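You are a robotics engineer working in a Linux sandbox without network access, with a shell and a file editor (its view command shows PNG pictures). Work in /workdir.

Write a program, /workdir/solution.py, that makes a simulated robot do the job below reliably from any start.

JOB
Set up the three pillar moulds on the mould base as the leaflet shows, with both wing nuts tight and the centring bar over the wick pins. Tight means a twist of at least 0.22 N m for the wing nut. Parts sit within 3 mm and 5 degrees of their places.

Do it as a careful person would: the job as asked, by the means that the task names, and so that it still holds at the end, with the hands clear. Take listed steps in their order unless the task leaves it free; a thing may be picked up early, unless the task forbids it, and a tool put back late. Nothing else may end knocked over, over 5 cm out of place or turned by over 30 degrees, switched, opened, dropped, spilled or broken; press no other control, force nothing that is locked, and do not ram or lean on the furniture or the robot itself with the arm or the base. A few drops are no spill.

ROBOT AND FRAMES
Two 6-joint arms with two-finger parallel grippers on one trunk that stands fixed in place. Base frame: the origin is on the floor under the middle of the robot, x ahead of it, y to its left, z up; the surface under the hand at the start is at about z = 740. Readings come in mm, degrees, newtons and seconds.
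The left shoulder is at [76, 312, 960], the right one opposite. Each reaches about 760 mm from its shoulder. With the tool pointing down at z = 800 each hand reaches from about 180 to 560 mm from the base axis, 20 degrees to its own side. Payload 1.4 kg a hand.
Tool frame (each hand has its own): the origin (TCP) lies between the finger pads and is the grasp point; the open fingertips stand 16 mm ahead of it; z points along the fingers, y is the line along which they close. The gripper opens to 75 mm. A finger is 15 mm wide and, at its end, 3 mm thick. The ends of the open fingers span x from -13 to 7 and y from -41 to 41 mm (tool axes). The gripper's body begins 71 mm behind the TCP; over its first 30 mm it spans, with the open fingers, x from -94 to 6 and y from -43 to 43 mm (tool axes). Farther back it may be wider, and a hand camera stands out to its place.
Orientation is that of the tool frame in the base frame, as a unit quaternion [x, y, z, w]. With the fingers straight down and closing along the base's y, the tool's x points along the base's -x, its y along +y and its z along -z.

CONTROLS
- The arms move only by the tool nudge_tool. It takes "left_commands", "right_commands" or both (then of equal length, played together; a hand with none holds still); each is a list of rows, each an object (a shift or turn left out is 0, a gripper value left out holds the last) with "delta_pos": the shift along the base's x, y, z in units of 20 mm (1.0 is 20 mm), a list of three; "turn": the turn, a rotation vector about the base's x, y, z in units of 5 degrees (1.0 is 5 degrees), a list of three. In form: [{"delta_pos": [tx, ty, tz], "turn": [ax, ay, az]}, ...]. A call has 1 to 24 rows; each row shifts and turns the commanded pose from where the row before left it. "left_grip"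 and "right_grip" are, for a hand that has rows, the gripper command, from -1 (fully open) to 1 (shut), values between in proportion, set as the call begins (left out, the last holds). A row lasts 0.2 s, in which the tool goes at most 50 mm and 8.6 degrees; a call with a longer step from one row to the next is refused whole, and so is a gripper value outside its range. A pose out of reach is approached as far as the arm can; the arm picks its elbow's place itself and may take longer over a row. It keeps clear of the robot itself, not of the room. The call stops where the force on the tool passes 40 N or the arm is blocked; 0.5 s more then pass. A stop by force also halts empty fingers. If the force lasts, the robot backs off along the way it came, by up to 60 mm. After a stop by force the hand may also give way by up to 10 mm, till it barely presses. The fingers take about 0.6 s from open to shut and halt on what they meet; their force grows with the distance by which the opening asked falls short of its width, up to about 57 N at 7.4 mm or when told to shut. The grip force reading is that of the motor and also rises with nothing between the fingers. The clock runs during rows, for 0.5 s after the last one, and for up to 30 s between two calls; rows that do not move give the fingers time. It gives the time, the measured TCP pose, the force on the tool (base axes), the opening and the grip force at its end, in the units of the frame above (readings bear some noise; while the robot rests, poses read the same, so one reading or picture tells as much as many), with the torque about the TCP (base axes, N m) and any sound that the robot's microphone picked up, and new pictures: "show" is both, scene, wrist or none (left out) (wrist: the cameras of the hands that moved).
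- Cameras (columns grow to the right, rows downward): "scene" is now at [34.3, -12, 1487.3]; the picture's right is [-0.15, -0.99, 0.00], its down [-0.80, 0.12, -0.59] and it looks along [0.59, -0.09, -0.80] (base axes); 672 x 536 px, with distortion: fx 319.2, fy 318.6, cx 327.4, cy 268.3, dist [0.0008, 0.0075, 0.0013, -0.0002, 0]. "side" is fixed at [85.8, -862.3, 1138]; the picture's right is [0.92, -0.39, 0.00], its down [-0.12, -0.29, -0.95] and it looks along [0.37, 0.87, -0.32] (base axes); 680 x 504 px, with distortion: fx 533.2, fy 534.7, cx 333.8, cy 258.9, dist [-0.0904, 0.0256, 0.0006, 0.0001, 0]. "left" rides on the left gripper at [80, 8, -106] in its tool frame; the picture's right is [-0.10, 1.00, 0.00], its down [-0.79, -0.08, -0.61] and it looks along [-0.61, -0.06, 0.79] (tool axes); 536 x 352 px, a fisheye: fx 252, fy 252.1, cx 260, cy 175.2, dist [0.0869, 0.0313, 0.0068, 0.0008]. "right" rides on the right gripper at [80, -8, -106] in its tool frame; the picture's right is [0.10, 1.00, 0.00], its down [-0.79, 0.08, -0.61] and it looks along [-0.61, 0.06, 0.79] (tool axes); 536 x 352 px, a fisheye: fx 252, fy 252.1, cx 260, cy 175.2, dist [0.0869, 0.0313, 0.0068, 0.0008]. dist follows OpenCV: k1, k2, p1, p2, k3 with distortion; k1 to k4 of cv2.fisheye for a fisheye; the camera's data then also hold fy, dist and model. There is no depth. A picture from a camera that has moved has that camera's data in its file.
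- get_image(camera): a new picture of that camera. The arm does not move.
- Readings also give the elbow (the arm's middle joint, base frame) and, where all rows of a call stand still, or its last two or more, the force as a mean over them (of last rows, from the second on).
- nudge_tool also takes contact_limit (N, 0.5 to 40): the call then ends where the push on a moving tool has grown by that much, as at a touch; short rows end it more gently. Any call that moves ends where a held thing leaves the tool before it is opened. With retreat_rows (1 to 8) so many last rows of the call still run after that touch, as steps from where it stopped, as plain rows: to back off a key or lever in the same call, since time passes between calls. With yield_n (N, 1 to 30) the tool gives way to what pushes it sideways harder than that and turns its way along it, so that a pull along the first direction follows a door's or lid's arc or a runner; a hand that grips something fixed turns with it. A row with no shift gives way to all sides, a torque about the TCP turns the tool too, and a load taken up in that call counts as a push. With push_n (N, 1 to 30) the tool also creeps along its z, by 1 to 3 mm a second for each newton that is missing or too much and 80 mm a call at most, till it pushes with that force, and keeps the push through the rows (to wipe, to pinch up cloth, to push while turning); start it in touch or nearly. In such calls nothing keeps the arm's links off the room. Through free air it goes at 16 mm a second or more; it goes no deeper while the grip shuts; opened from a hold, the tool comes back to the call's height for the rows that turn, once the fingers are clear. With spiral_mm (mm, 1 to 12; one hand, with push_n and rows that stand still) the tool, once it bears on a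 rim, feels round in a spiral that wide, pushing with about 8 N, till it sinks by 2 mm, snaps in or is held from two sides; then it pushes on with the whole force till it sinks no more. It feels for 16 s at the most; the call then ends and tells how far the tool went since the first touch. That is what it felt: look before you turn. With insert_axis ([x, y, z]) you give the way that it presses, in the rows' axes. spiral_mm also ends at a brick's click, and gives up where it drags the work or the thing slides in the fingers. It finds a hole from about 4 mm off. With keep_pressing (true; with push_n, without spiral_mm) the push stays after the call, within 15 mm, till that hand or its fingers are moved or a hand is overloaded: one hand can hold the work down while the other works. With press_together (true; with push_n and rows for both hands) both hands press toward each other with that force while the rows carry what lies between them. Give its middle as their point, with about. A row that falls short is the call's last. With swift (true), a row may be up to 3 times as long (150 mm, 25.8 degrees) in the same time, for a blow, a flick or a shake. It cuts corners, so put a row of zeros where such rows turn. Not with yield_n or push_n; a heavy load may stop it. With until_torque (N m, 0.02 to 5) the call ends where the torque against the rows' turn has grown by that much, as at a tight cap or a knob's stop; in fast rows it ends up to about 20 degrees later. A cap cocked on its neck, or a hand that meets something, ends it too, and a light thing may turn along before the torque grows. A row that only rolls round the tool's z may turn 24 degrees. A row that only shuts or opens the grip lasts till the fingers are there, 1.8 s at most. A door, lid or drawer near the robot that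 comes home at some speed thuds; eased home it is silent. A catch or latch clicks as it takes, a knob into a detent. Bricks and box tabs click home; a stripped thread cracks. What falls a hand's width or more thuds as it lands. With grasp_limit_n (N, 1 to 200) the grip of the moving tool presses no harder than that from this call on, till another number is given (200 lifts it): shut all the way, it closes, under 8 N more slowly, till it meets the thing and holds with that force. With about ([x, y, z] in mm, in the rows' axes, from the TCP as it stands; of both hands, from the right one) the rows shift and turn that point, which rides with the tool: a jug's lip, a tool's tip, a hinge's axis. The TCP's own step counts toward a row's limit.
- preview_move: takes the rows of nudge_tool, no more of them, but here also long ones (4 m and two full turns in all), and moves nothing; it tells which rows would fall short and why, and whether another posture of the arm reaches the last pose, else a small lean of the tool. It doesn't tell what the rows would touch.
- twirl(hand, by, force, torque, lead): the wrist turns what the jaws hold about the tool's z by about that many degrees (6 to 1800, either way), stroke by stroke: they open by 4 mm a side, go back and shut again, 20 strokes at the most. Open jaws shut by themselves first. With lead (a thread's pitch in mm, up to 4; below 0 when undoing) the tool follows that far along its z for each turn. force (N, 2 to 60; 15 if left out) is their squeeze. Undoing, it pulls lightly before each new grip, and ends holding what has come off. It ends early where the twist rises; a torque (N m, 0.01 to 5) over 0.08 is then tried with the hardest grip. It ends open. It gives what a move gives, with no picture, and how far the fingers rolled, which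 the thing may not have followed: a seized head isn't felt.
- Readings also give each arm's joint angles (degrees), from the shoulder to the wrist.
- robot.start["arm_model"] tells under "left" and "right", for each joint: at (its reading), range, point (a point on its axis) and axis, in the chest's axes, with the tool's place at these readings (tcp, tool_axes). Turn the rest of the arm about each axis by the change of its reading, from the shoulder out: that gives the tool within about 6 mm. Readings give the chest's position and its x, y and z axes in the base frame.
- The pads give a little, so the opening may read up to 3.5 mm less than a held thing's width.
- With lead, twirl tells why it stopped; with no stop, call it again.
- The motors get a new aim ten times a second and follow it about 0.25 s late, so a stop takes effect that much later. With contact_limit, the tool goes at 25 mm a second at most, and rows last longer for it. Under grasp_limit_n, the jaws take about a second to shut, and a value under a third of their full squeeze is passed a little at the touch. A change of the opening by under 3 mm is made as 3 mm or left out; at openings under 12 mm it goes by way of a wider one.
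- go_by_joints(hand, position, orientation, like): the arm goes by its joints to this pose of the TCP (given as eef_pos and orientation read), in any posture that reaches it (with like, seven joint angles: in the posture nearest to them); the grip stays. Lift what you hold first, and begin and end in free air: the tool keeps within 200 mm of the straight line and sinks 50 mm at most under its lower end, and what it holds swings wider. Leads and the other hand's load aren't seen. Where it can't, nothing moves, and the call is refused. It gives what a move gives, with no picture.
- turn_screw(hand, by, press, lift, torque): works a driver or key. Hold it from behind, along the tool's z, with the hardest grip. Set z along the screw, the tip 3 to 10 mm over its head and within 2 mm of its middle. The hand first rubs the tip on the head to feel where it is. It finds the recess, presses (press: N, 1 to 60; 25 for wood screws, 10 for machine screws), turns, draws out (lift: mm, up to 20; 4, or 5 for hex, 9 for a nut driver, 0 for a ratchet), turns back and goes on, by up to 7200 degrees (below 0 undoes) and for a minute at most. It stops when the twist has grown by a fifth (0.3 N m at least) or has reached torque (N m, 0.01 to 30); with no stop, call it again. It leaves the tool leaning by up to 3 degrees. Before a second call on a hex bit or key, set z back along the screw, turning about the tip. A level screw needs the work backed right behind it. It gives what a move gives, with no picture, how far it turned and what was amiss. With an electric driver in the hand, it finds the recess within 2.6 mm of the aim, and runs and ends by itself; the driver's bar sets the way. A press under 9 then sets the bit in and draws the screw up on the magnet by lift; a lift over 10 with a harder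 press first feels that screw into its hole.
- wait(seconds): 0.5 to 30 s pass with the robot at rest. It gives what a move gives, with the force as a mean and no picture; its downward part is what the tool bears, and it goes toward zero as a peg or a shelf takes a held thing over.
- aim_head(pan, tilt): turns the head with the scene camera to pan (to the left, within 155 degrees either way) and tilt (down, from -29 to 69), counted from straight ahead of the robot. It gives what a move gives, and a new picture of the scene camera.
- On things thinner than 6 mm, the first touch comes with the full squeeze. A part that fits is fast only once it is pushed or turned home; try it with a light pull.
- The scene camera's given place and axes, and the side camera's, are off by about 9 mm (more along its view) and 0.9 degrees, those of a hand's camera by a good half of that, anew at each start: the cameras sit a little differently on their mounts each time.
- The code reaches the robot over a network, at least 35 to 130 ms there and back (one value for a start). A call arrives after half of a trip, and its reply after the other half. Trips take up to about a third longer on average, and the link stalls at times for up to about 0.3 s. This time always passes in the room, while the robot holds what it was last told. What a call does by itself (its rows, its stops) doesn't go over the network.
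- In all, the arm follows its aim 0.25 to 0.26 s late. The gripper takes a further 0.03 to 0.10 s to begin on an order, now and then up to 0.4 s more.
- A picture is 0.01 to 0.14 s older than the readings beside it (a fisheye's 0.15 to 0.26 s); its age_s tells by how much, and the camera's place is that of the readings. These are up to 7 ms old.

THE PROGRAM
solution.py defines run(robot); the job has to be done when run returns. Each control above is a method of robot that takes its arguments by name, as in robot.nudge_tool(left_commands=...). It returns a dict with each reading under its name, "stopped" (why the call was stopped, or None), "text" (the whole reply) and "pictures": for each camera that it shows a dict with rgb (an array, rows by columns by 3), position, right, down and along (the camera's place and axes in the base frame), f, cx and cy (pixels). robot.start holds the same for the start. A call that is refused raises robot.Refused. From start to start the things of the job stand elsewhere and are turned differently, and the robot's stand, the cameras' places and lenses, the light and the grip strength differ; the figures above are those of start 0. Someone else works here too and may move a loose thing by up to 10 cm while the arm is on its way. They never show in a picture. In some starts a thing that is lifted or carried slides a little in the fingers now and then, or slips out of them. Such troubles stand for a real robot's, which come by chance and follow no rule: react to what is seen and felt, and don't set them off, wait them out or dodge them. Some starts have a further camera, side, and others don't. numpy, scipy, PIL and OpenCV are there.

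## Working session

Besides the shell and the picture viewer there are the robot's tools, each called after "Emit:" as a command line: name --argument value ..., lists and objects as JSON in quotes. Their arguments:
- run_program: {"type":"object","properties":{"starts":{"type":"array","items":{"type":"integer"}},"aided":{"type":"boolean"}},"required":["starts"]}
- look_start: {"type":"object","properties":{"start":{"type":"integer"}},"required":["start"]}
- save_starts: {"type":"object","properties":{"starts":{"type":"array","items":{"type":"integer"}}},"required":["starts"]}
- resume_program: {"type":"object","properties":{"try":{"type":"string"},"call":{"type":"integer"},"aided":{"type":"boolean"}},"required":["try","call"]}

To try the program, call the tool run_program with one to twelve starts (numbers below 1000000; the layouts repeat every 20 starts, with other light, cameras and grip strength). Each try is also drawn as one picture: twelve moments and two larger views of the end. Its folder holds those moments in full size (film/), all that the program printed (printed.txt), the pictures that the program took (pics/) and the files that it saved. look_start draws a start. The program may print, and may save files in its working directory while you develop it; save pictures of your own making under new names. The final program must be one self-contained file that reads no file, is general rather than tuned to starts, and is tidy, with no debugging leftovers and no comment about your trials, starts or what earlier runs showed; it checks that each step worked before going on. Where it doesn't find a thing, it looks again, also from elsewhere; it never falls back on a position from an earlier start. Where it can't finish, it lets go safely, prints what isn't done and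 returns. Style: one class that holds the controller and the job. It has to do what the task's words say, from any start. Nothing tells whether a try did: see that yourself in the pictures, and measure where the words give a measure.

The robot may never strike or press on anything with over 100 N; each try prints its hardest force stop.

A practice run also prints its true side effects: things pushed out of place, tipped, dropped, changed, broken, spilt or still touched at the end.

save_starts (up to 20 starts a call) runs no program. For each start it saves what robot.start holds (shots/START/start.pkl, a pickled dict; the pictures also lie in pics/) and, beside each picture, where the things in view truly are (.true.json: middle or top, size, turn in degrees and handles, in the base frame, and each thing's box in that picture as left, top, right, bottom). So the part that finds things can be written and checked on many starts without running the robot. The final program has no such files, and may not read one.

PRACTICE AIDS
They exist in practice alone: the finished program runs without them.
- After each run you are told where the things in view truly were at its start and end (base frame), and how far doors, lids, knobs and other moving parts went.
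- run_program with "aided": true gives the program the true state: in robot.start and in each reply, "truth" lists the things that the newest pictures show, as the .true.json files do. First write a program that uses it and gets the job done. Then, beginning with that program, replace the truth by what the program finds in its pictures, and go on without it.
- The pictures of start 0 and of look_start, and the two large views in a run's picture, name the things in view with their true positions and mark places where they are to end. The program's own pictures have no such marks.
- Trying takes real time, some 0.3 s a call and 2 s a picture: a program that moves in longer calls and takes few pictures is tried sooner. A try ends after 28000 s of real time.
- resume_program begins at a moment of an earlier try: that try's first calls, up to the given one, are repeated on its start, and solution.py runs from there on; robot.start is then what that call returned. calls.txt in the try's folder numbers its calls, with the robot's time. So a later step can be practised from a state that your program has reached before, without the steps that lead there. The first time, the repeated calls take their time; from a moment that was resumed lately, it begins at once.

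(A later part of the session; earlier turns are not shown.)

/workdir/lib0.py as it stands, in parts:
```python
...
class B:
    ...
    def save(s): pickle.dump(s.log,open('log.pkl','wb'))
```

```bash
cd /workdir; cat src/job.py; cat devtail.py s1.py mk.py
```

```text
from ctl import *
#--
    def level_under(self, P):
        """The height of the table or board under the points."""
        z = np.full(len(P), TABLE)
        for board in self.boards:
            Q = put(inv(board.T), P)
            for b in board.blocks:
                z[(abs(Q[:, :2] - b[:2]) < b[3:5]).all(1)] = TABLE + b[2] + b[5]
        return z

    def laid(self, part, T):
        """The nearest pose in which the part rests flat, and whether it then lies wholly on one level."""
        if part.kind == 'pin':
            return frame([*T[:2, 3], BOARD + 2], T[:3, :3]), True
        if part.kind == 'tube' and T[2, 2] < -.7:
            T = T @ part.same[-1]
        lean = min(part.leans, key=lambda a: abs(np.degrees(np.arccos(T[2, 2])) - a))
        way = np.cross(Z, T[:3, 2]) if lean else T[:3, 0]
        if lean and part.kind == 'nut':
            way = T[:3, 0] * np.sign(T[:3, 0] @ way)
        middle = Z * np.ptp(corners(part)[:, 2]) / 2
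        flat = frame(R=spin(Z, angle(Z, X, way))) @ resting(part, lean)
        flat = frame((put(T, middle) - put(flat, middle)) * [1, 1, 0]) @ flat
        levels = self.level_under(put(flat, np.concatenate([s.edges[:, :3] for s in part.shape])))
        return frame(Z * levels.max()) @ flat, np.ptp(levels) < 1

    def tumble(self, part, views):
        """Find how a nut lies, by trying all ways against the spans of its silhouettes."""
        middle, rays, spans = put(part.T, Z * 9.5), [], []
        ways = ring(1, 0, n=16)[:, :2].T
        for v in views:
            _, labels, _, centres = cv2.connectedComponentsWithStats((v.tints['brass'] > .66).astype(np.uint8))
            near = np.linalg.norm(centres - pixel(v, middle), axis=1) < 20 * v.f[0] / np.linalg.norm(v.T[:3, 3] - middle)
            uv = np.argwhere(np.isin(labels, 1 + np.flatnonzero(near[1:])))[:, ::-1]
            if len(uv) < 30:
                raise Setback('it is not where it was')
            spans.append((uv @ ways).max(0) + .5)
            rays.append(ray(v, ways @ spans[-1] / 8))
        across = [np.eye(3) - np.outer(d, d) for d in rays]
        middle = np.linalg.solve(sum(across), sum(a @ v.T[:3, 3] for a, v in zip(across, views)))
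        R = Rotation.random(4000, random_state=1).as_matrix()
        points = np.concatenate([s.points[::1 + len(s.points) // 20] for s in part.shape])
        centre = points[(points @ R[:, 0].T).argmax(0)].mean(0)
        points = (points - centre) @ R.swapaxes(1, 2) + middle
        misses = [(pixel(v, points) @ ways).max(1) - span for v, span in zip(views, spans)]
        cost = sum(((m - m @ ways.T @ ways / 8) ** 2).mean(1) for m in misses)
        return max((fit(views, part.shape, frame(middle, R[i]) @ frame(-centre), [3, 3, 3, 15, 15, 15], reaches=(4, 3, 3, 2, 2), slack=.5)
                    for i in np.argsort(cost)[:8]), key=lambda f: f.score)

    def inspect(self, part):
        """Look at a loose part from two sides and find how it lies."""
        middle = put(part.T, corners(part).mean(0))
        arm = min(self.arms, key=lambda a: np.linalg.norm(a.points[0] - middle))
        self.clear_for(arm)
        poses = self.vantages(arm, middle, (80, 110, 140), 20)
        eyes = (poses @ arm.mount)[:, :3, 3]
        sights = unit(eyes - middle)
        cost = np.interp(self.least_gap(np.linspace(eyes, middle + 0 * eyes, 30, axis=1)[:, :-3], 0, part), [0, 20], [2, 0])
        cost += np.arange(len(poses)) / len(poses) + np.linalg.norm(eyes - middle, axis=1) / 200
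        views = []
        for i in cost.argmin(), (cost + 5 * np.maximum(sights @ sights[cost.argmin()], .6)).argmin():
            self.travel(arm, poses[i])
            views.append(self.look(arm, middle))
        found = self.tumble(part, views) if part.kind == 'nut' else self.refit(part, views, 12, [6, 6, 3, 8, 8, 8], .5)
        T, even = self.laid(part, found.T)
        flat = fit(views, part.shape, T, [4, 4, .5, .4, .4, 6], self.around(part), (5, 4, 3, 2, 2), slack=.7)
        part.flat = flat.score > found.score - (.15 if even else .02)
        part.T = flat.T if part.flat else found.T

    def check_hold(self, arm, v):
        """See how the held part sits in the fingers."""
        held = arm.held
        lever = np.eye(6)
        lever[:3, 3:] = np.radians(np.cross(np.eye(3), held.first[:3, 3] - held.pad)).T
        doubt = lever @ np.diag(held.part.give) ** 2 @ lever.T
        tool = v.T @ inv(arm.mount)
        held.part.T = tool @ held.T
        others = [(shape, inv(tool) @ T) for shape, T in self.around(held.part)]
        own = Bag(**{**vars(v), 'T': arm.mount})
        found = max((fit([own], held.part.shape, frame(x * X) @ held.T, doubt, others, (6, 4, 3, 2, 2), held.first) for x in (0, -3, 3)),
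                    key=lambda f: f.score)
        if found.score > .4:
            held.T = found.T
        held.part.T = tool @ held.T
        self.note('HOLD', put(held.part.T, Z * np.ptp(corners(held.part)[:, 2]) / 2), self.tr(held.part))

    # Planning

    def options(self, arm, part, places, rise, gape):
        """For each place and grasp, how awkward the best tool pose is, and how the part is turned for it."""
        places = places[:, None] @ part.same
        poses = places[:, :, None] @ np.array([g.T for g in part.grasps])
        cost = np.full(poses.shape[:3], np.inf)
        for k, g in enumerate(part.grasps):
            at = np.nonzero((poses[:, :, k, 2, 2] < -.05) & (abs(poses[:, :, k, 2, 1]) < .6))
            ways = poses[:, :, k][at]
            ways = np.array([ways, ways @ frame(-BACK * Z), frame(rise * Z) @ ways])
            q = joints(arm, ways)
            spare = room(arm, q).min(0)
            fine = spare > 1
            if fine.any():
                at, ways = tuple(i[fine] for i in at), ways[:2, fine]
                free = np.minimum(*(self.clearance(arm, way, min(75, g.width + gape), part, g.touch) for way in ways))
                sight = np.linspace((ways[0] @ arm.mount)[:, :3, 3], places[at][:, :3, 3] + 12 * Z, 30, axis=1)[:, :-3]
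                cost[..., k][at] = np.where(free > 0, 12 / spare[fine] + 6 / (abs(free) + .5) + (q[0, fine, 5] / 150) ** 2 + g.cost / 2
                                            + np.interp(self.least_gap(sight, 0, part), [0, 12], [4, 0]), np.inf)
        return cost.min(1), places[np.arange(len(places))[:, None], cost.argmin(1)]

    def choices(self, part, places, rise, gape=16):
        """The options of both arms, indexed by arm, place and grasp."""
        return [np.array(a) for a in zip(*(self.options(arm, part, np.array(places), rise, gape) for arm in self.arms))]

    def rested(self, part, spots, lean, yaws):
        """Poses of the part set down on the spots, leaning by so much about its x."""
        return (np.array(spots)[:, None] @ ROUND[::24 // yaws] @ resting(part, lean)).reshape(-1, 4, 4)

    def spots(self, part):
        """Free, level places between the part and the base, where it can be stood for another grasp."""
        ends = np.array([board.T[:3, 3] for board in self.boards])
        x, y = spread(ends[:, 0].mean() + np.arange(-100, 131, 23), np.arange(ends[1, 1] - 85, ends[0, 1] + 86, 23))
        P = np.c_[x, y, 0 * x + TABLE]
        r = part.blocks[0, 3]
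        fine = np.ones(len(P), bool)
        for board in self.boards:
            inside = (np.array([130, 110]) - abs(put(inv(board.T), P)[:, :2])).min(1)
            P[inside > 0, 2] = BOARD
            fine &= abs(inside) > r + 8
        for thing in self.things:
            if thing is not part and thing.T is not None:
                fine &= distance(thing, P + Z * 17) > (16 if thing.kind == 'board' else r + 30)
        P = P[fine]
        P = P[np.argsort(np.linalg.norm(P - part.T[:3, 3], axis=1) + np.linalg.norm(P - self.base.T[:3, 3], axis=1))]
        chosen = []
        for p in P:
            if len(chosen) < 16 and all(np.linalg.norm(p - c) > 55 for c in chosen):
                chosen.append(p)
        return [frame(p) for p in chosen]

    def plan(self, part):
        """The next move of a part: straight to its goal if that is easy, else to a spot from which it is."""
        start, taken = self.choices(part, [part.T], 30)
        lying = abs(part.T[2, 2]) < .8
        spots = self.spots(part)
        if lying and part.kind == 'nut':
            goals = np.concatenate([self.rested(part, spots[:8], lean, 12) for lean in (24, 31, 37)])
            goal, left = self.choices(part, goals, 30)
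            goal += np.interp(goals[:, 2, 2], [.8, .91], [6, 0])[:, None]
        else:
            goal, left = self.choices(part, [self.base.T @ part.home], part.rise, 7)
        cost = start + goal
        final = not (lying and part.kind == 'nut')
        if cost.min() > (9 if final else 22) and part.kind != 'pin' and spots:
            stops = [self.rested(part, spots, 0, 24 if part.kind in ('plate', 'bar', 'nut') else 1)] if final else []
            if lying:
                stops.append(self.rested(part, spots[:8], 90 if part.kind == 'tube' else 116, 12))
            stop, staged = self.choices(part, np.concatenate(stops), 30)
            staging = start + stop + (stop + goal.min(1, keepdims=True)).min((0, 2))[:, None] + 1
            if staging.min() < cost.min():
                cost, left, final = staging, staged, False
        if cost.min() == np.inf:
            raise Setback('no grasp is in reach')
        i, j, k = np.unravel_index(cost.argmin(), cost.shape)
        return Bag(cost=cost.min(), arm=self.arms[i], grasp=part.grasps[k], start=taken[i, 0, k], end=left[i, j, k], final=final)

    # Handling

    def clear_for(self, arm):
        other = self.left if arm is self.right else self.right
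        if abs(other.q[1:5] - FOLDED).max() > 10:
            self.park(other)

    def pick(self, move, part):
        arm, g = move.arm, move.grasp
        part.T, part.seat = move.start, None
        self.clear_for(arm)
        self.grip(arm, min(75, g.width + 16))
        self.travel(arm, part.T @ g.T @ frame(-BACK * Z))
        found = self.refit(part, [self.look(arm, part.T[:3, 3])], 14, [4, 4, .7, .5, .5, 2])
        if found.score < .35:
            raise Setback('it is not where it was')
        part.T = found.T
        for back in (22, 8, 0):
            self.line(arm, part.T @ g.T @ frame(-back * Z), 8)
        self.settle(arm, part.T @ g.T, .8, 2, g.pad)
        if g.touch:
            self.line(arm, frame(-2 * Z) @ part.T @ g.T, touch=True)
        width = self.grip(arm, 0, part.force)
        if not -5 < width - g.width < 3:
            raise Setback('the fingers did not close on it')
        at = self.pose(arm)
        d = gap(inv(at) @ part.T @ g.T, frame()) * [1, 0, 1, 0, 1, 0]
        first = moved(frame(), d) @ inv(g.T)
        arm.held = Bag(part=part, T=first, first=first, pad=g.pad, width=width)
        self.line(arm, frame(30 * Z) @ at, 6)

    def release(self, arm):
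        held, arm.held = arm.held, None
        held.part.T = self.pose(arm) @ held.T
        self.grip(arm, np.clip(held.width + (7 if held.part.kind == 'plate' else 11), 14, 75))
        self.line(arm, self.pose(arm) @ frame(-BACK * Z), 10)

    def lower(self, arm, T, end=-1.):
        """Lower the held part toward a pose till it is there or bears on something; gives the height that is left."""
        def height():
            return (self.pose(arm) @ arm.held.T)[2, 3] - T[2, 3]
        stalls = 0
        while height() > end and stalls < 2:
            before = height()
            self.line(arm, frame(Z * min(before - 3.5, before * .4)) @ T @ inv(arm.held.T), 3, touch=True)
            self.note('lower', gap(self.pose(arm) @ arm.held.T, T), self.now[arm.side + '_force'])
            stalls = stalls + 1 if before - height() < 1 else 0
        return height()

    def press(self, arm, T, force, shake):
        """Push the held part down toward a pose with a growing force; gives the height that is left."""
        held, drift = arm.held, np.zeros(6)
        miss = gap(self.pose(arm) @ held.T, T)
        for push in [*np.arange(4, force, 3), force, force]:
            before, goal = miss[2], frame(Z * miss[2]) @ T @ inv(held.T)
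            drift += .5 * (joints(arm, goal) - joints(arm, self.pose(arm))) * (push > 4)
            stopped = self.bear(arm, goal, held.T[:3, 3], -push * Z, shake, drift)
            miss = gap(self.pose(arm) @ held.T, T)
            self.note('press', push, miss, self.now[arm.side + '_force'])
            if stopped or miss[2] < -6 or np.linalg.norm(miss[:2]) > 6 or (miss[2] < 1.5 and before - miss[2] < 1.2):
                break
        self.relax(arm)
        return gap(self.pose(arm) @ held.T, T)[2]

    def set_down(self, arm, T):
        self.travel(arm, frame(25 * Z) @ T @ inv(arm.held.T))
        self.check_hold(arm, self.look(arm, T[:3, 3]))
        self.lower(arm, T, -4)
        self.relax(arm)
        self.release(arm)

    def plain_spot(self, arm, T):
        """A pose near T in which the camera sees the held part's foot against the bare table."""
        poses = frames(T[:3, 3] + [s * r + Z * h for h in (10, 50) for r in (50, 80, 110) for s in ring(1, 0, n=12)], T[:3, :3])
        poses = poses[(room(arm, joints(arm, poses)) > 2) & (self.clearance(arm, poses) > 15)]
        if not len(poses):
            return T
        feet, eyes = (poses @ arm.held.T)[:, :3, 3], (poses @ arm.mount)[:, :3, 3]
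        behind = np.linspace(feet, feet + (feet - eyes) * ((TABLE - feet[:, 2]) / (feet - eyes)[:, 2])[:, None], 8, axis=1)
        free = np.min([distance(t, behind).min(1) for t in self.things if t.T is not None and t is not arm.held.part], 0)
        return poses[np.argmax(np.minimum(free, 35) - np.linalg.norm(poses[:, :3, 3] - T[:3, 3], axis=1) / 20)]

    def seat(self, arm, T):
        held, part = arm.held, arm.held.part

        def aim(height):
            return frame(height * Z) @ T @ inv(held.T)

        def miss():
            return gap(self.pose(arm) @ held.T, T)
        if part.kind == 'pin':
            self.travel(arm, self.plain_spot(arm, aim(part.rise + 8)), 15)
            self.check_hold(arm, self.snap(arm))
        self.travel(arm, aim(part.rise + 8), 15)
        for height in (part.rise + 4, part.mouth + 4):
            self.settle(arm, aim(height), 1, 2, held.T[:3, 3])
            v = self.look(arm, T[:3, 3])
            if part.kind != 'pin':
                self.check_hold(arm, v)
        if part.kind in ('pin', 'tube'):
            seal = min(self.seals, key=lambda s: np.linalg.norm(s.T[:3, 3] - T[:3, 3]))
            found = self.refit(seal, [v], 3, [1, 1, .2, .2, .2, .2])
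            if found.score > .5:
                seal.T = found.T
                T = frame([*seal.T[:2, 3], T[2, 3]], T[:3, :3])
        for off in self.offsets:
            self.settle(arm, frame(off) @ aim(part.mouth + 2.5), .6, 4, held.T[:3, 3])
            self.note('hover', miss())
            self.lower(arm, frame(off) @ T)
            self.press(arm, frame(off) @ T, part.push, part.shake)
            self.note('end', miss(), self.now[arm.side + '_force'])
            self.look(arm, T[:3, 3])
            if miss()[2] < part.mouth / 3 + 1:
                break
        else:
            raise Setback('it does not go into its place')
        self.release(arm)
        found = self.refit(part, [self.look(arm, T[:3, 3])], 6, [2, 2, 1, 2, 2, 2])
        self.note('after', gap(found.T, T), found.score, self.tr(part))
        part.T, part.seat = T, inv(self.base.T) @ T

    def install(self, part):
        for _ in range(5):
            self.inspect(part)
            move = self.plan(part)
            self.pick(move, part)
            if move.final:
                return self.seat(move.arm, move.end)
            self.set_down(move.arm, move.end)
import pickle, base64, time as _time, traceback
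np.set_printoptions(precision=1, suppress=True, linewidth=200)
LOG, FITS, PICS, BEAR = [], [], [], []
_fit = fit
def fit(views, shape, T, doubt, others=(), reaches=(5, 3, 2, 2), prior=None, **k):
    k['reaches'] = reaches
    if prior is not None: k['prior'] = prior
    f = _fit(views, shape, T, doubt, others, **k)
    m = Dev.me
    name = next((t.name for t in m.things if t.shape is shape), '?')
    FITS.append(dict(name=name, views=[(getattr(v,'n',-1), getattr(v,'side',''), v.T) for v in views], free=[np.packbits(v.free) for v in views], T0=k.get('prior', T), T1=T, T=f.T, score=f.score, seen=f.seen, doubt=doubt, k=k,
                     others=[(next((t.name for t in m.things if t.shape is s), '?'), at) for s, at in others]))
    LOG.append(f"   fit#{len(FITS)-1} {name} pic{[getattr(v,'n',-1) for v in views]} score {f.score:.2f} seen {f.seen:.0f} d {gap(f.T, k.get('prior', T))}")
    return f
class Spy:
    def __init__(s, robot): s.r, s.start, s.Refused, s.n, s.last = robot, robot.start, robot.Refused, 0, None
    def __getattr__(s, name):
        def f(**k):
            r = getattr(s.r, name)(**k); s.n += 1; s.last = r
            side = k.get('hand') or k.get('camera') or ('left' if 'left_commands' in k else 'right')
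            if name != 'get_image' and side in ('left', 'right'):
                LOG.append(f"{s.n} {r['time']} {name[:5]} {side[0]} n{len(k.get(side+'_commands',[]))} { {a:b for a,b in k.items() if 'commands' not in a} or ''} {np.array(r[side+'_eef_pos'])} F{np.array(r[side+'_force'])} o{r[side+'_opening']} {r['stopped'] or ''}"
                           + ''.join(' | ' + l for l in r['text'].split('\n') if not l.startswith(('time','left_','right_','chest','head pan','left joints','right joints'))))
            return r
        return f
def truth_pose(t, h):
    R = turn(Z * t['yaw'])
    if t['tilt'] > 45 and 'tube' in t['name']: R = R @ turn(Y * t['tilt'])
    return frame(t['centre'], R) @ frame(-Z * h / 2)
class Dev(Moulds):
    offsets = [(0, 0, 0), (0, 0, 0), (1.5, 0, 0), (-1.5, 0, 0), (0, 1.5, 0), (0, -1.5, 0)]
    def bear(self, arm, *a):
        r = super().bear(arm, *a); BEAR.append((arm.side, arm.q, arm.lead, self.now[arm.side + '_force'], self.now[arm.side + '_ft_torque'], a[2])); return r
    def tr(self, p):
        c = put(p.T, corners(p).mean(0)); L = [t for t in self.truth or [] if t['name'].replace('mould ', '') in p.name]
        return L and (lambda t: (t['centre'], t['yaw'], t['tilt']))(min(L, key=lambda t: np.linalg.norm(t['centre'] - c)))
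    def inspect(self, p):
        super().inspect(p); self.note('INSPECT', p.name, put(p.T, Z * np.ptp(corners(p)[:, 2]) / 2), np.degrees(np.arccos(p.T[2, 2])).round(), p.flat, self.tr(p))
    def __init__(self, robot):
        Dev.me = self; super().__init__(Spy(robot))
    def note(self, *a): LOG.append('>> ' + ' '.join(str(x) for x in a))
    def snap(self, arm):
        v = super().snap(arm); v.n, v.side = self.robot.n, arm.side; PICS.append(v.n)
        self.truth = self.robot.last.get('truth'); return v
    def plan(self, part):
        m = self.last_move = super().plan(part); self.note('PLAN', part.name, m.arm.side, 'cost %.1f' % m.cost, 'final', m.final, 'grasp', next(i for i, g in enumerate(part.grasps) if g is m.grasp), m.start[:3, 3], m.end[:3, 3], 'tilts', *[np.degrees(np.arccos(np.clip(x,-1,1))).round() for x in (-(m.start @ m.grasp.T)[2, 2], -(m.end @ m.grasp.T)[2, 2], m.end[2, 2])]); return m
    def from_truth(self, truth):
        by = lambda n: [t for t in truth if t['name'] == n]
        self.base.T = truth_pose(by('mould base')[0], 116)
        pins = sorted(by('wick pin'), key=lambda t: t['centre'][1]); P = np.array([t['centre'] for t in pins], float)
        yaw = angle(Z, Y, P[-1] - P[0]); self.boards[0].T = frame([*P.mean(0)[:2], 740], turn(Z * yaw)) @ frame(-91.5 * X)
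        pl = by('clamp plate')[0]; self.plate.T = truth_pose(pl, 6); self.boards[1].T = frame([*pl['centre'][:2], 740], turn(Z * pl['yaw'])) @ frame(26 * Y)
        for p, t in zip(self.pins, pins): p.T = truth_pose(t, 126)
        for n, s, u in zip(SIZES, self.seals, self.tubes):
            s.T = truth_pose(by(n + ' seal')[0], 13); u.T = truth_pose(by(n + ' mould tube')[0], 80)
        self.bar.T = truth_pose(by('centring bar')[0], 12)
        for p, t in zip(self.nuts, by('wing nut')): p.T = truth_pose(t, 20)
        px, py = P.mean(0)[:2]
        self.things += [make_thing('wall', None, [block((0, 200), (-600, 600), (0, 300))], T=frame([px + 110, 0, 740], turn(Y * 15))),
                        make_thing('wall', None, [block((-200, 150), (-500, 500), (800, 890)), block((-200, px - 150), (py + 350, 1200), (700, 1500))], T=frame())]
    def state(self):
        return pickle.dumps(dict(n=self.robot.n, errors=self.errors, things=[(t.T, t.seat, None if t.shape else t.blocks) for t in self.things],
                                 arms=[{k: v for k, v in vars(a).items() if k not in ('marks', 'sights', 'held')} for a in self.arms]))
    def restore(self, blob):
        s = pickle.loads(base64.b64decode(blob)); self.robot.n, self.errors = s['n'], s['errors']
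        for i, (T, seat, blocks) in enumerate(s['things']):
            if i >= len(self.things): self.things.append(make_thing('wall', None, blocks))
            self.things[i].T, self.things[i].seat = T, seat
        for a, d in zip(self.arms, s['arms']): vars(a).update(d); a.lead = d.get('lead', np.zeros(6))
    def mark(self, label):
        self.call('wait', seconds=.5); LOG.append(f'== MARK {label} call {self.robot.n}'); open(f'state{self.robot.n}.pkl', 'wb').write(self.state())
def run(robot):
    t0 = _time.time()
    if STATE:
        s = pickle.loads(base64.b64decode(STATE)); robot.start = {**pickle.loads(base64.b64decode(START)), **{k: v for k, v in robot.start.items() if k != 'pictures'}}
        for p in robot.start['pictures'].values(): p['rgb'] = np.full((352, 536, 3), 100, np.uint8)
    open('start.pkl', 'wb').write(pickle.dumps({**robot.start, 'truth': None, 'pictures': {c: {k: v for k, v in p.items() if k != 'rgb'} for c, p in robot.start['pictures'].items()}}))
    m = Dev(robot)
    if STATE: m.restore(STATE)
    try:
        script(m)
    except Exception:
        print(traceback.format_exc()[-700:])
    open('log.txt', 'w').write('\n'.join(LOG) + '\n'); pickle.dump(FITS, open('fits.pkl', 'wb')); pickle.dump(BEAR, open('bear.pkl', 'wb')); pickle.dump(PICS, open('picnums.pkl', 'wb'))
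    print('calls', m.robot.n, 'real', round(_time.time() - t0))
def script(m):
    if not STATE:
        m.fold(m.left)
        for a in m.arms: m.park(a)
        m.call('aim_head', pan=-8, tilt=58); m.from_truth(m.now['truth'])
        m.calibrate(); m.note(m.errors[48:], '\n', m.errors[:48].reshape(2, 24))
    for p in m.seals + m.pins + m.tubes + [m.plate]:
        if p.seat is None:
            m.mark(p.name); m.install(p)
    m.mark('plate on')
    for p in m.nuts:
        for i in range(4):
            m.inspect(p)
            if p.T[2,2]>.9: break
            mv=m.plan(p); m.pick(mv,p); m.set_down(mv.arm,mv.end)
        m.mark('nut')
# mk.py script.py [run call]
import sys,base64
def body(f):
    t=open(f).read(); return (t.split('#--\n',1)[1] if '#--\n' in t else t).strip('\n')
main='\n\n\n'.join(body('src/'+f+'.py') for f in ('vis','kin','shapes','ctl'))+'\n\n'+body('src/job.py')
st='STATE = START = None'
if len(sys.argv)>2:
    b=lambda f:base64.b64encode(open(f'runs/{sys.argv[2]}/{f}.pkl','rb').read()).decode()
    st=f"STATE = '{b('state'+sys.argv[3])}'\nSTART = '{b('start')}'"
open('solution.py','w').write(main+'\n\n\n'+st+'\n'+body('devtail.py')+'\n'+body(sys.argv[1])+'\n')
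```

Emit:
resume_program --try "022_start1" --call 73 --aided true

```text
start 1: the program ran to its end; ended at 656 s after 316 calls; force stops 0; side effects: none; picture: runs/023_start1/film.png
truly, at the start (base frame, mm): mould base middle [382.0, -100.0, 798.0], turned 148.0 degrees; small seal middle [303.0, 169.0, 753.0], turned 103.0 degrees; wick pin middle [530.0, 248.0, 814.0], turned -87.0 degrees; small mould tube middle [485.0, 94.0, 789.0], turned -42.0 degrees; medium seal middle [338.0, 63.0, 755.0], turned 87.0 degrees; wick pin middle [534.0, 178.0, 814.0], turned -87.0 degrees; medium mould tube middle [381.0, 174.0, 789.0], turned 97.0 degrees; large seal middle [311.0, 246.0, 755.0], turned 29.0 degrees; wick pin middle [537.0, 109.0, 814.0], turned -87.0 degrees; large mould tube middle [474.0, 181.0, 789.0], turned 33.0 degrees; clamp plate middle [410.0, -421.0, 761.0], turned 0.0 degrees; centring bar middle [390.0, -549.0, 746.0], turned -169.0 degrees; wing nut middle [311.0, -320.0, 755.0], turned 90.0 degrees; wing nut middle [401.0, -361.0, 755.0], turned -157.0 degrees; black bag middle [140.0, 766.0, 949.0], its own corners [[8.0, 570.0, 948.0], [271.0, 570.0, 951.0], [271.0, 970.0, 948.0], [8.0, 970.0, 948.0]], 100% lying open; clamp board middle [410.0, -395.0, 749.0], turned -90.0 degrees
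truly, at the end (base frame, mm): mould base middle [382.0, -100.0, 798.0], turned 148.0 degrees; small seal middle [432.0, -131.0, 766.0], turned -1.0 degrees; wick pin middle [431.0, -129.0, 808.0], turned -132.0 degrees; small mould tube middle [484.0, 93.0, 789.0], turned -42.0 degrees; medium seal middle [382.0, -100.0, 767.0], turned 108.0 degrees; wick pin middle [383.0, -101.0, 808.0], turned -87.0 degrees; medium mould tube middle [426.0, 77.0, 789.0], turned 167.0 degrees; large seal middle [331.0, -68.0, 765.0], turned 12.0 degrees; wick pin middle [333.0, -70.0, 808.0], turned -88.0 degrees; large mould tube middle [331.0, -68.0, 803.0], turned 5.0 degrees; clamp plate middle [410.0, -421.0, 761.0], turned 0.0 degrees; centring bar middle [390.0, -549.0, 746.0], turned -169.0 degrees; wing nut middle [311.0, -320.0, 755.0], turned 90.0 degrees; wing nut middle [401.0, -361.0, 755.0], turned -157.0 degrees; seal board middle [442.0, 174.0, 755.0], turned -87.0 degrees
Traceback (most recent call last):
  File "solution.py", line 1232, in run
    script(m)
    ~~~~~~^^^
  File "solution.py", line 1245, in script
    m.mark(p.name); m.install(p)
                    ~~~~~~~~~^^^
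  File "solution.py", line 1144, in install
    self.pick(move, part)
    ~~~~~~~~~^^^^^^^^^^^^
  File "solution.py", line 1034, in pick
    raise Setback('it is not where it was')
<run_path>.Setback: it is not where it was

calls 389 real 566
```

```bash
cd /workdir; grep -E "^>>|MARK" runs/023_start1/log.txt | cut -c1-170
```

```text
== MARK large seal call 74
>> INSPECT large seal [310.7 245.9 755.9] 0.0 True ([311.0, 246.0, 755.0], 29.0, 0)
>> PLAN large seal left cost 2.9 final True grasp 10 [310.7 245.9 749.4] [330.6 -69.7 759.4] tilts 12.0 12.0 0.0
>> HOLD [332.9 -69.  773.6] ([333.0, -68.0, 775.0], 12.0, 0)
>> HOLD [329.4 -70.2 770.4] ([330.0, -69.0, 771.0], 12.0, 2)
>> hover [-0.3  0.1  3.6 -0.1  0.1  0.1]
>> lower [ 0.8 -1.4  3.3 -0.3 -0.3 -0.1] [-0.2, -0.5, 0.7]
>> lower [ 0.9 -0.3  0.8 -0.1  0.1  0.1] [-1.0, 1.4, 0.4]
>> lower [ 1.4  0.2  0.9 -0.1  0.   0. ] [0.3, -0.2, 2.3]
>> lower [ 1.  -0.   0.4 -0.1  0.   0. ] [0.9, 0.4, 3.3]
>> press 4 [ 0.4  1.  -0.4  0.2  0.1 -0.1] [-0.1, -0.5, 2.7]
>> end [ 0.4  0.7  0.1  0.1  0.1 -0.1] [-0.2, 0.0, -0.4]
>> after [ 0.8  0.3  0.6  0.3  0.9 -0.1] 0.8991474563649196 ([331.0, -68.0, 767.0], 12.0, 0)
== MARK medium seal call 110
>> INSPECT medium seal [338.5  62.5 755.9] 3.0 False ([338.0, 63.0, 755.0], 87.0, 0)
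>> PLAN medium seal right cost 2.2 final True grasp 3 [338.5  62.8 749.4] [ 381.7 -101.2  759.4] tilts 14.0 12.0 0.0
>> HOLD [ 378.2 -104.   773.9] ([379.0, -102.0, 775.0], 108.0, 4)
>> HOLD [383.4 -99.  771.8] ([384.0, -98.0, 772.0], 107.0, 1)
>> hover [-1.5 -0.7  4.6  0.   0.2  0.1]
>> lower [ 2.2  1.6  2.3  0.4 -0.5 -0.1] [0.4, -0.1, 0.7]
>> lower [ 1.9  1.   2.   0.3 -0.3 -0. ] [-1.1, 0.2, 2.9]
>> lower [ 2.1  0.9  1.6  0.2 -0.3 -0.2] [-0.1, -0.7, 4.8]
>> press 4 [ 1.6  1.2  1.8  0.3 -0.2 -0.1] [-0.5, 0.6, 4.3]
>> press 4 [ 1.8  1.1  1.8  0.3 -0.2 -0.1] [1.1, 0.6, 4.7]
>> end [ 1.7  1.3  2.2  0.3 -0.2 -0. ] [0.0, 0.1, 1.4]
>> hover [-0.8 -0.7  4.2 -0.2  0.3  0.1]
>> lower [ 2.   1.6  2.   0.4 -0.5  0.1] [0.7, 0.9, 0.1]
>> lower [ 2.2  1.2  1.7  0.5 -0.5 -0.1] [0.4, -0.8, 2.6]
>> lower [ 2.2  1.1  1.6  0.4 -0.4 -0.1] [0.0, 0.1, 4.3]
>> press 4 [ 2.1  1.3  1.5  0.4 -0.5 -0.1] [-0.1, 0.4, 4.1]
>> end [ 2.7  1.9  2.   0.6 -0.5 -0. ] [0.2, 0.6, 1.5]
>> hover [ 1.  -0.5  3.1  0.  -0.  -0. ]
>> lower [ 0.8  0.6  1.9  0.2 -0.4 -0.1] [-0.8, 0.2, 2.3]
>> lower [ 0.7  0.7  1.6  0.2 -0.2 -0.1] [-1.2, 0.5, 3.7]
>> lower [ 0.6  0.5  1.4  0.2 -0.1 -0. ] [-2.1, -1.1, 5.3]
>> press 4 [ 0.7  0.3  1.8 -0.1  0.2  0.1] [0.4, -0.2, 3.6]
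>> press 4 [ 0.5  0.3  1.7 -0.  -0.   0.2] [1.1, 1.3, 3.7]
>> end [2.2 0.4 2.5 0.1 0.  0. ] [0.5, 0.4, -1.0]
>> hover [-1.3  1.6  4.3  0.  -0.3  0. ]
>> lower [ 0.2  1.1  1.6 -0.   0.1  0. ] [0.8, -0.2, 0.7]
>> lower [ 0.5  1.   0.8  0.2 -0.1  0. ] [-0.1, 0.6, 1.7]
>> lower [ 0.9  0.6  0.2  0.1 -0.2  0. ] [0.7, 0.8, 5.5]
>> press 4 [ 0.7  0.7  0.2  0.   0.1 -0.1] [0.7, 0.6, 3.6]
>> end [-0.8  1.   0.3  0.   0.2  0. ] [-4.7, -3.2, -0.4]
>> after [-0.7 -0.4  1.9  0.5  0.2  0.2] 0.8592727169772709 ([382.0, -99.0, 767.0], 108.0, 0)
== MARK small seal call 178
>> INSPECT small seal [302.3 168.5 753.4] 19.0 False ([303.0, 169.0, 753.0], 103.0, 19)
>> PLAN small seal right cost 2.7 final True grasp 10 [304.3 168.8 747.3] [ 432.8 -132.6  759.4] tilts 12.0 12.0 0.0
>> HOLD [ 429.4 -134.1  776. ] ([430.0, -132.0, 776.0], -2.0, 1)
>> HOLD [ 432.3 -133.   771.8] ([433.0, -131.0, 772.0], -2.0, 2)
>> hover [ 1.1  0.7  5.6  0.3 -0.2 -0.1]
>> lower [ 0.2 -0.1  3.6 -0.1 -0.2 -0.1] [-0.3, -0.2, -0.3]
>> lower [ 2.3  0.4  2.6  0.2 -0.5 -0.1] [0.2, 0.5, 0.8]
>> lower [ 1.8  0.8  2.   0.2 -0.5 -0. ] [-0.3, 0.1, 2.2]
>> lower [ 1.7 -0.1  1.5  0.  -0.3 -0. ] [-4.4, -2.3, 4.6]
>> press 4 [ 1.2  0.6  1.5  0.2 -0.3 -0.1] [-0.1, 0.4, 2.4]
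>> end [ 2.4  1.3  3.4  0.2 -0.3 -0.1] [-0.7, -0.2, -0.4]
>> hover [ 0.5  0.2  4.   0.1 -0.1  0.1]
>> lower [-1.2 -0.5  1.3  0.1 -0.  -0.3] [-1.3, -0.9, 1.4]
>> lower [-0.9 -0.4  0.9 -0.1  0.1 -0.2] [0.4, -0.3, 2.5]
>> lower [-0.7 -0.2  0.5 -0.1  0.1 -0. ] [0.1, -0.3, 3.3]
>> press 4 [-1.1 -1.1 -1.2 -0.2 -0.1 -0.2] [1.1, 1.4, 2.2]
>> press 4 [-1.1 -1.1 -1.3 -0.2 -0.2 -0.3] [0.4, 0.1, 3.2]
>> end [-1.3 -0.5 -0.7 -0.1 -0.3 -0.2] [0.8, 0.7, -0.5]
>> after [-0.5  0.4 -0.7 -1.7  2.4 -0.2] 0.7755971095997822 ([432.0, -131.0, 765.0], -1.0, 0)
== MARK large wick pin call 227
>> INSPECT large wick pin [538.8 110.  814. ] 1.0 True ([536.0, 109.0, 814.0], -87.0, 1)
>> PLAN large wick pin left cost 7.1 final True grasp 3 [539.9 110.2 751. ] [330.6 -69.7 745.9] tilts 17.0 16.0 0.0
>> HOLD [ 262.4 -113.9  860.6] ([260.0, -113.0, 858.0], -91.0, 1)
>> hover [-1.  -0.6 19.8 -0.2  0.2  0.1]
>> lower [ 0.1  1.8  5.7  0.3  0.3 -0. ] [-1.0, 1.5, -1.0]
>> lower [ 0.1  1.7  2.2  0.3  0.2 -0. ] [-0.4, 0.0, 2.3]
>> lower [-0.3  1.1  2.   0.2  0.1 -0.1] [-0.6, -0.5, 6.2]
>> lower [-0.4  0.9  1.8  0.2  0.1 -0.2] [0.6, 0.4, 6.0]
>> press 4 [-0.6  1.7  1.7  0.3  0.2 -0.1] [-1.7, 1.7, 5.1]
>> press 7 [-1.2  1.8  1.3  0.4  0.3 -0.2] [-0.9, 1.6, 6.9]
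>> end [-0.6  1.3  2.5  0.2  0.2 -0.2] [-0.5, 1.0, 1.4]
>> after [-1.4 -0.   2.  -0.7  0.7 -0.4] 0.5735174495041961 ([333.0, -70.0, 808.0], -88.0, 3)
== MARK medium wick pin call 267
>> INSPECT medium wick pin [535.2 177.9 814. ] 1.0 True ([534.0, 178.0, 814.0], -87.0, 1)
>> PLAN medium wick pin left cost 7.0 final True grasp 3 [535.2 179.5 751. ] [ 381.7 -101.2  745.9] tilts 15.0 16.0 0.0
>> HOLD [ 314.3 -145.6  861.6] ([311.0, -150.0, 856.0], -93.0, 1)
>> hover [ 0.5  1.4 17.5  0.   0.1  0.1]
>> lower [-0.1  0.3  7.8 -0.3  0.1  0.1] [-0.5, -0.6, 1.6]
>> lower [-0.8 -0.5  6.1 -0.2 -0.2 -0. ] [0.6, -0.1, 1.7]
>> lower [-1.  -0.5  5.7 -0.1  0.1 -0.1] [-2.3, 2.5, 2.3]
>> lower [-0.3  0.2 -1.   0.   0.1 -0. ] [-1.2, 0.2, 2.3]
>> press 4 [-1.4  0.1 -1.4 -0.3 -0.  -0.1] [-1.5, 0.0, 3.7]
>> end [-0.6 -0.3 -0.6 -0.3 -0.1 -0. ] [1.2, -0.9, 0.0]
>> after [ 0.2 -0.6 -0.5  0.2  0.6  0. ] 0.5961477721180051 ([383.0, -101.0, 808.0], -87.0, 2)
== MARK small wick pin call 304
>> INSPECT small wick pin [531.1 248.6 813.9] 2.0 True ([530.0, 247.0, 814.0], -87.0, 2)
>> PLAN small wick pin left cost 8.6 final True grasp 6 [531.2 250.3 750.9] [ 432.8 -132.6  745.9] tilts 26.0 26.0 0.0
>> HOLD [ 387.5 -160.5  898.7] ([381.0, -157.0, 898.0], -134.0, 0)
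>> hover [ 0.6 -0.2 19.9 -0.1 -0.2 -0. ]
>> lower [ 1.7 -2.6 14.7 -0.4 -0.5 -0.2] [1.8, -2.0, 0.3]
>> lower [ 2.3 -3.6 11.  -0.7 -0.6 -0.2] [1.1, -0.4, 3.8]
>> lower [ 1.9 -3.6 10.6 -0.8 -0.5  0. ] [1.7, -1.0, 4.3]
>> lower [ 1.9 -3.7 10.2 -0.7 -0.4 -0.1] [-0.6, 0.5, 6.4]
>> press 4 [ 1.2 -3.5 10.2 -0.4 -0.3 -0.4] [-3.7, 4.5, 2.5]
>> press 7 [ 1.2 -2.1  8.1 -0.1 -0.2 -0. ] [-1.0, 1.2, 4.7]
>> press 10 [-0.2 -0.1 -2.   0.2  0.1 -0.1] [-0.3, 0.8, 5.3]
>> press 13 [-0.3  0.9 -7.2  0.2  0.1  0. ] [-0.4, 1.3, 10.7]
>> end [ 0.7 -3.5 -3.1 -0.3 -0.3 -0.1] [4.3, -4.1, 1.9]
>> after [ 2.  -3.3 -3.   1.8  0.7 -0. ] 0.7595826075473493 ([431.0, -129.0, 808.0], -132.0, 3)
== MARK large tube call 345
>> INSPECT large tube [474.6 182.1 789.2] 0.0 True ([474.0, 181.0, 789.0], 33.0, 0)
>> PLAN large tube left cost 2.2 final True grasp 6 [474.7 182.  749.2] [330.6 -69.7 763.4] tilts 24.0 24.0 0.0
>> HOLD [329.5 -72.3 929.4] ([330.0, -72.0, 928.0], 5.0, 1)
>> HOLD [330.8 -69.  812.7] ([331.0, -69.0, 813.0], 4.0, 1)
>> hover [ 0.4 -0.4 11.9 -0.3 -0.2 -0. ]
>> lower [ 0.7 -0.2  8.1 -0.  -0.4  0.2] [1.0, -1.3, 0.6]
>> lower [ 0.2 -0.5  7.5 -0.1 -0.2 -0.1] [-1.1, 3.3, 1.2]
>> lower [ 0.7  0.   7.2 -0.  -0.2  0.1] [-0.1, 1.4, 4.3]
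>> press 4 [-1.1  2.1 -0.1  0.7  0.3  0. ] [0.4, 0.0, -1.4]
>> press 4 [-1.4  2.1 -0.8  0.3  0.1 -0.2] [-0.3, 1.2, 2.1]
>> end [-0.3  2.   0.2  0.4 -0.  -0.1] [-0.1, -1.3, -0.7]
>> after [-0.6  2.7  0.3  0.6 -0.3  0.2] 0.7542835166194656 ([331.0, -68.0, 803.0], 5.0, 0)
== MARK medium tube call 380
>> INSPECT medium tube [384.5 165.7 788.6] 0.0 True ([426.0, 77.0, 789.0], 167.0, 0)
>> PLAN medium tube right cost 3.2 final True grasp 6 [384.6 165.7 748.6] [ 381.7 -101.2  763.4] tilts 24.0 24.0 0.0
```

View /workdir/runs/023_start1/film.png

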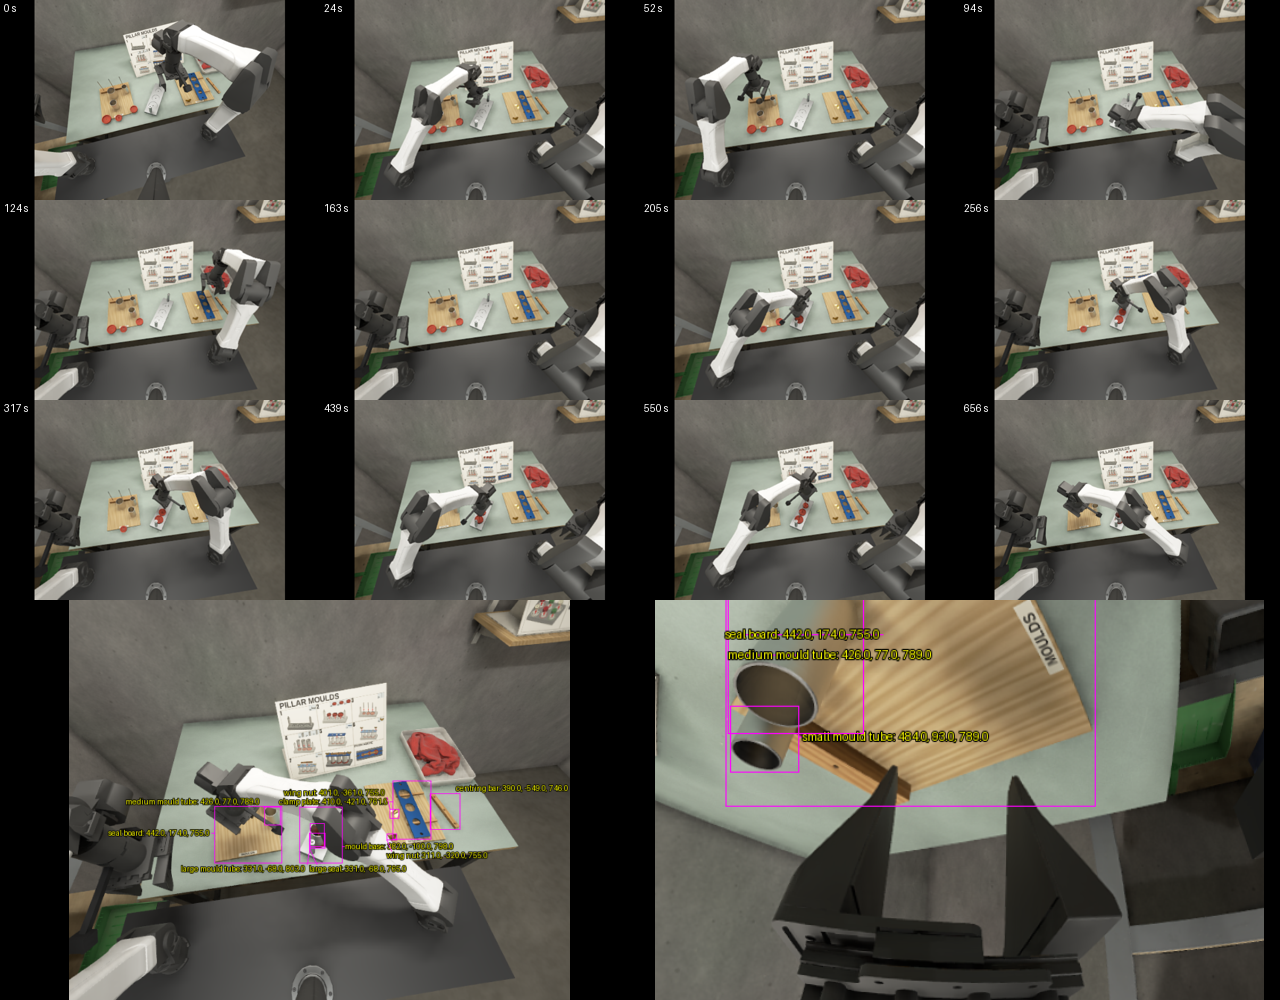

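```bash
cd /workdir; ls runs/023_start1/film runs/023_start1 | head -40; ls runs/023_start1/pics | wc -l; python - <<'E'
from PIL import Image
import glob
fs=sorted(glob.glob('runs/023_start1/film/*'))
ims=[Image.open(f).convert('RGB').crop((160,220,380,400)).resize((330,270)) for f in fs[:12]]
W=Image.new('RGB',(330*4,270*3))
for i,im in enumerate(ims): W.paste(im,(330*(i%4),270*(i//4)))
W.save('v/a.png')
E
```

```text
runs/023_start1:
bear.pkl
calls.txt
film
film.png
fits.pkl
log.txt
picnums.pkl
pics
printed.txt
solution.py
start.pkl
state110.pkl
state178.pkl
state227.pkl
state267.pkl
state304.pkl
state345.pkl
state380.pkl
state74.pkl

runs/023_start1/film:
00_0s.png
01_24s.png
02_52s.png
03_94s.png
04_124s.png
05_163s.png
06_205s.png
07_256s.png
08_317s.png
09_439s.png
10_550s.png
11_656s.png
118
```

View /workdir/v/a.png

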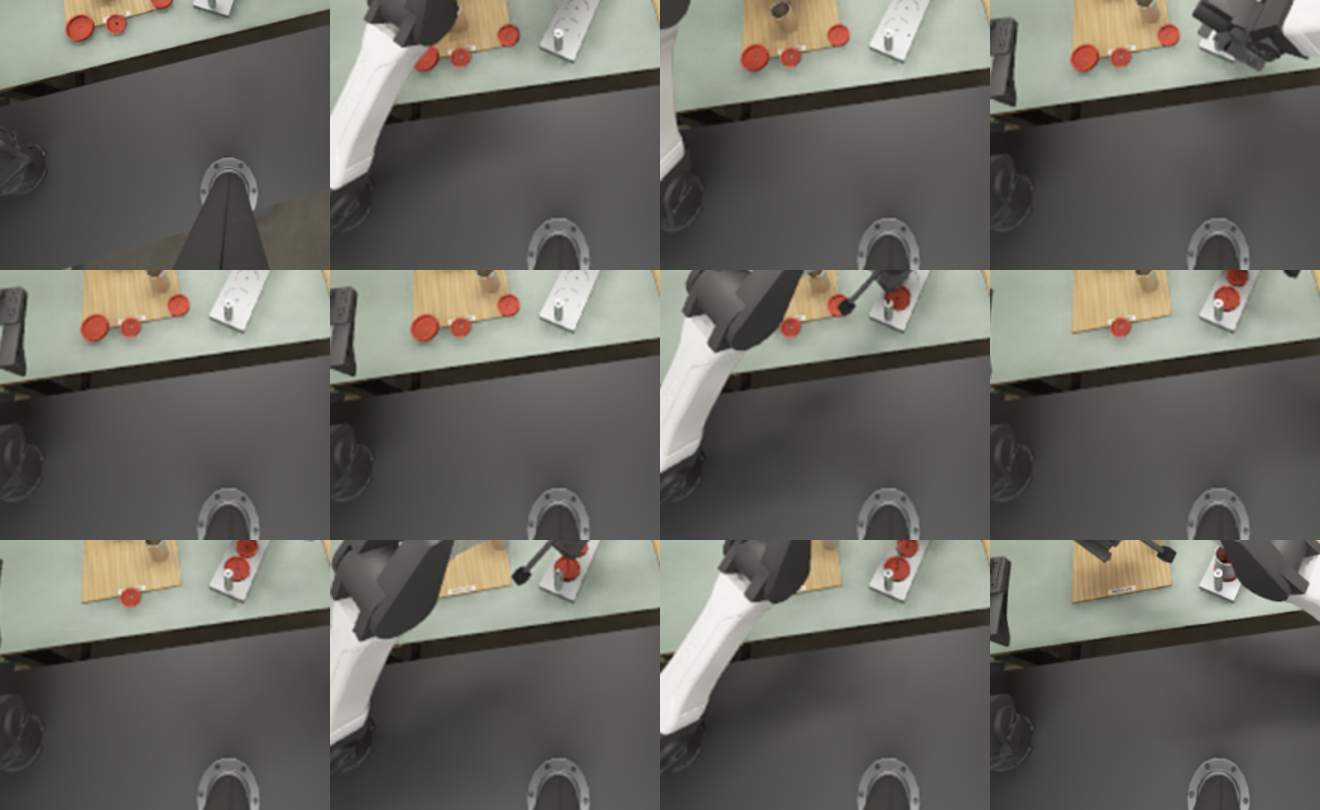

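```bash
cd /workdir; ls runs/022_start1/pics | head -40 | tr '\n' ' '; grep -vE "^>>|MARK" runs/022_start1/log.txt | sed -n 1,75p | cut -c1-150 | grep -v "fit#" | sed -n 12,32p; cat pv.py
```

```text
000_left.json 000_left.png 000_right.json 000_right.png 000_scene.json 000_scene.png 000_side.json 000_side.png 005_scene.json 005_scene.png 007_left.json 007_left.png 010_left.json 010_left.png 012_left.json 012_left.png 015_left.json 015_left.png 017_left.json 017_left.png 020_left.json 020_left.png 024_left.json 024_left.png 026_left.json 026_left.png 029_left.json 029_left.png 031_left.json 031_left.png 034_left.json 034_left.png 037_left.json 037_left.png 039_left.json 039_left.png 043_left.json 043_left.png 046_left.json 046_left.png 18 38.1 nudge l n2  [403.1  14.2 901.2] F[0.4 0.5 0.7] o75.0 
20 42.0 nudge l n13  [351.4  14.8 903.4] F[ 1.3  0.3 -0.5] o75.0 
22 44.7 nudge l n8  [372.9 -78.8 879.4] F[-1.4  1.9 -0.4] o75.0 
24 47.6 nudge l n9  [ 295.3 -103.6  930.6] F[ 1.3 -1.5  0.9] o75.0 
26 51.6 nudge l n14  [440.8 171.7 910.7] F[-2.1  1.1 -0.3] o75.0 
28 56.9 nudge l n20  [324.  154.2 898.9] F[ 1.1 -2.1 -0.3] o75.0 
30 60.9 nudge l n13  [357.2 251.7 901.4] F[ 0.8 -0.4  1. ] o75.0 
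32 66.7 nudge l n24  [316.9 266.6 942.9] F[-1.5 -2.5 -0.3] o75.0 
33 68.8 nudge l n7  [328.6 280.  937.1] F[0.1 0.  0.5] o75.0 
35 72.5 nudge l n13  [286.6 152.6 937. ] F[ 0.7  0.4 -0.2] o75.0 
37 78.3 nudge l n14  [173.4 299.1 987.2] F[-1.7 -1.9 -1.8] o75.0 
38 82.6 nudge r n18  [381.4 -96.9 876.4] F[-1.5 -0.9  0.3] o75.0 
40 87.6 nudge r n18  [ 363.8 -180.6  925.5] F[0.2 0.3 0.1] o75.0 
42 90.9 nudge r n9  [ 380.5 -105.5  954. ] F[-2.  -1.3 -0.7] o75.0 
44 93.7 nudge r n8  [ 318.6 -110.6  892.8] F[ 0.7  0.7 -0.1] o75.0 
46 97.1 nudge r n11  [315.9 -46.7 933.5] F[ 0.1 -3.3 -1.1] o75.0 
48 103.4 nudge r n24  [ 360.5 -244.2  874.4] F[-0.3 -0.6  0.6] o75.0 
49 104.3 nudge r n2  [ 360.1 -243.9  873.9] F[0.4 0.7 0.2] o75.0 
51 108.8 nudge r n14  [ 359.  -142.7  867.9] F[ 0.9 -0.7  0.2] o75.0 
53 112.8 nudge r n12  [ 419.5 -215.   904.1] F[-1.6  2.  -0.2] o75.0 
55 116.6 nudge r n12  [ 387.6 -100.1  948.9] F[ 0.2  0.8 -0.5] o75.0 
# pv.py run cols zoom cx cy half files...  : montage of wrist pictures (flipped), cropped
import sys,glob; from dev import *
run=sys.argv[1]; cols=int(sys.argv[2]); z=float(sys.argv[3]); cx,cy,h=map(int,sys.argv[4:7])
fs=sorted(f for f in glob.glob(f'runs/{run}/pics/*.png') if not f.split('/')[-1].startswith('000') and 'scene' not in f)
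ims=[]
for i in sys.argv[7:]:
    im=cv2.imread(fs[int(i)])[...,::-1][max(0,cy-h):cy+h,max(0,cx-h):cx+h]; im=cv2.resize(im,None,fx=z,fy=z,interpolation=cv2.INTER_CUBIC)[::-1,::-1].copy(); cv2.putText(im,i,(3,14),0,.5,(255,255,0),1); ims.append(im)
grid(ims,cols)
```

```bash
cd /workdir; python pv.py 022_start1 3 0.8 268 176 300 8 9 10 11 12 13 14 15
```

```text
(no output)
```

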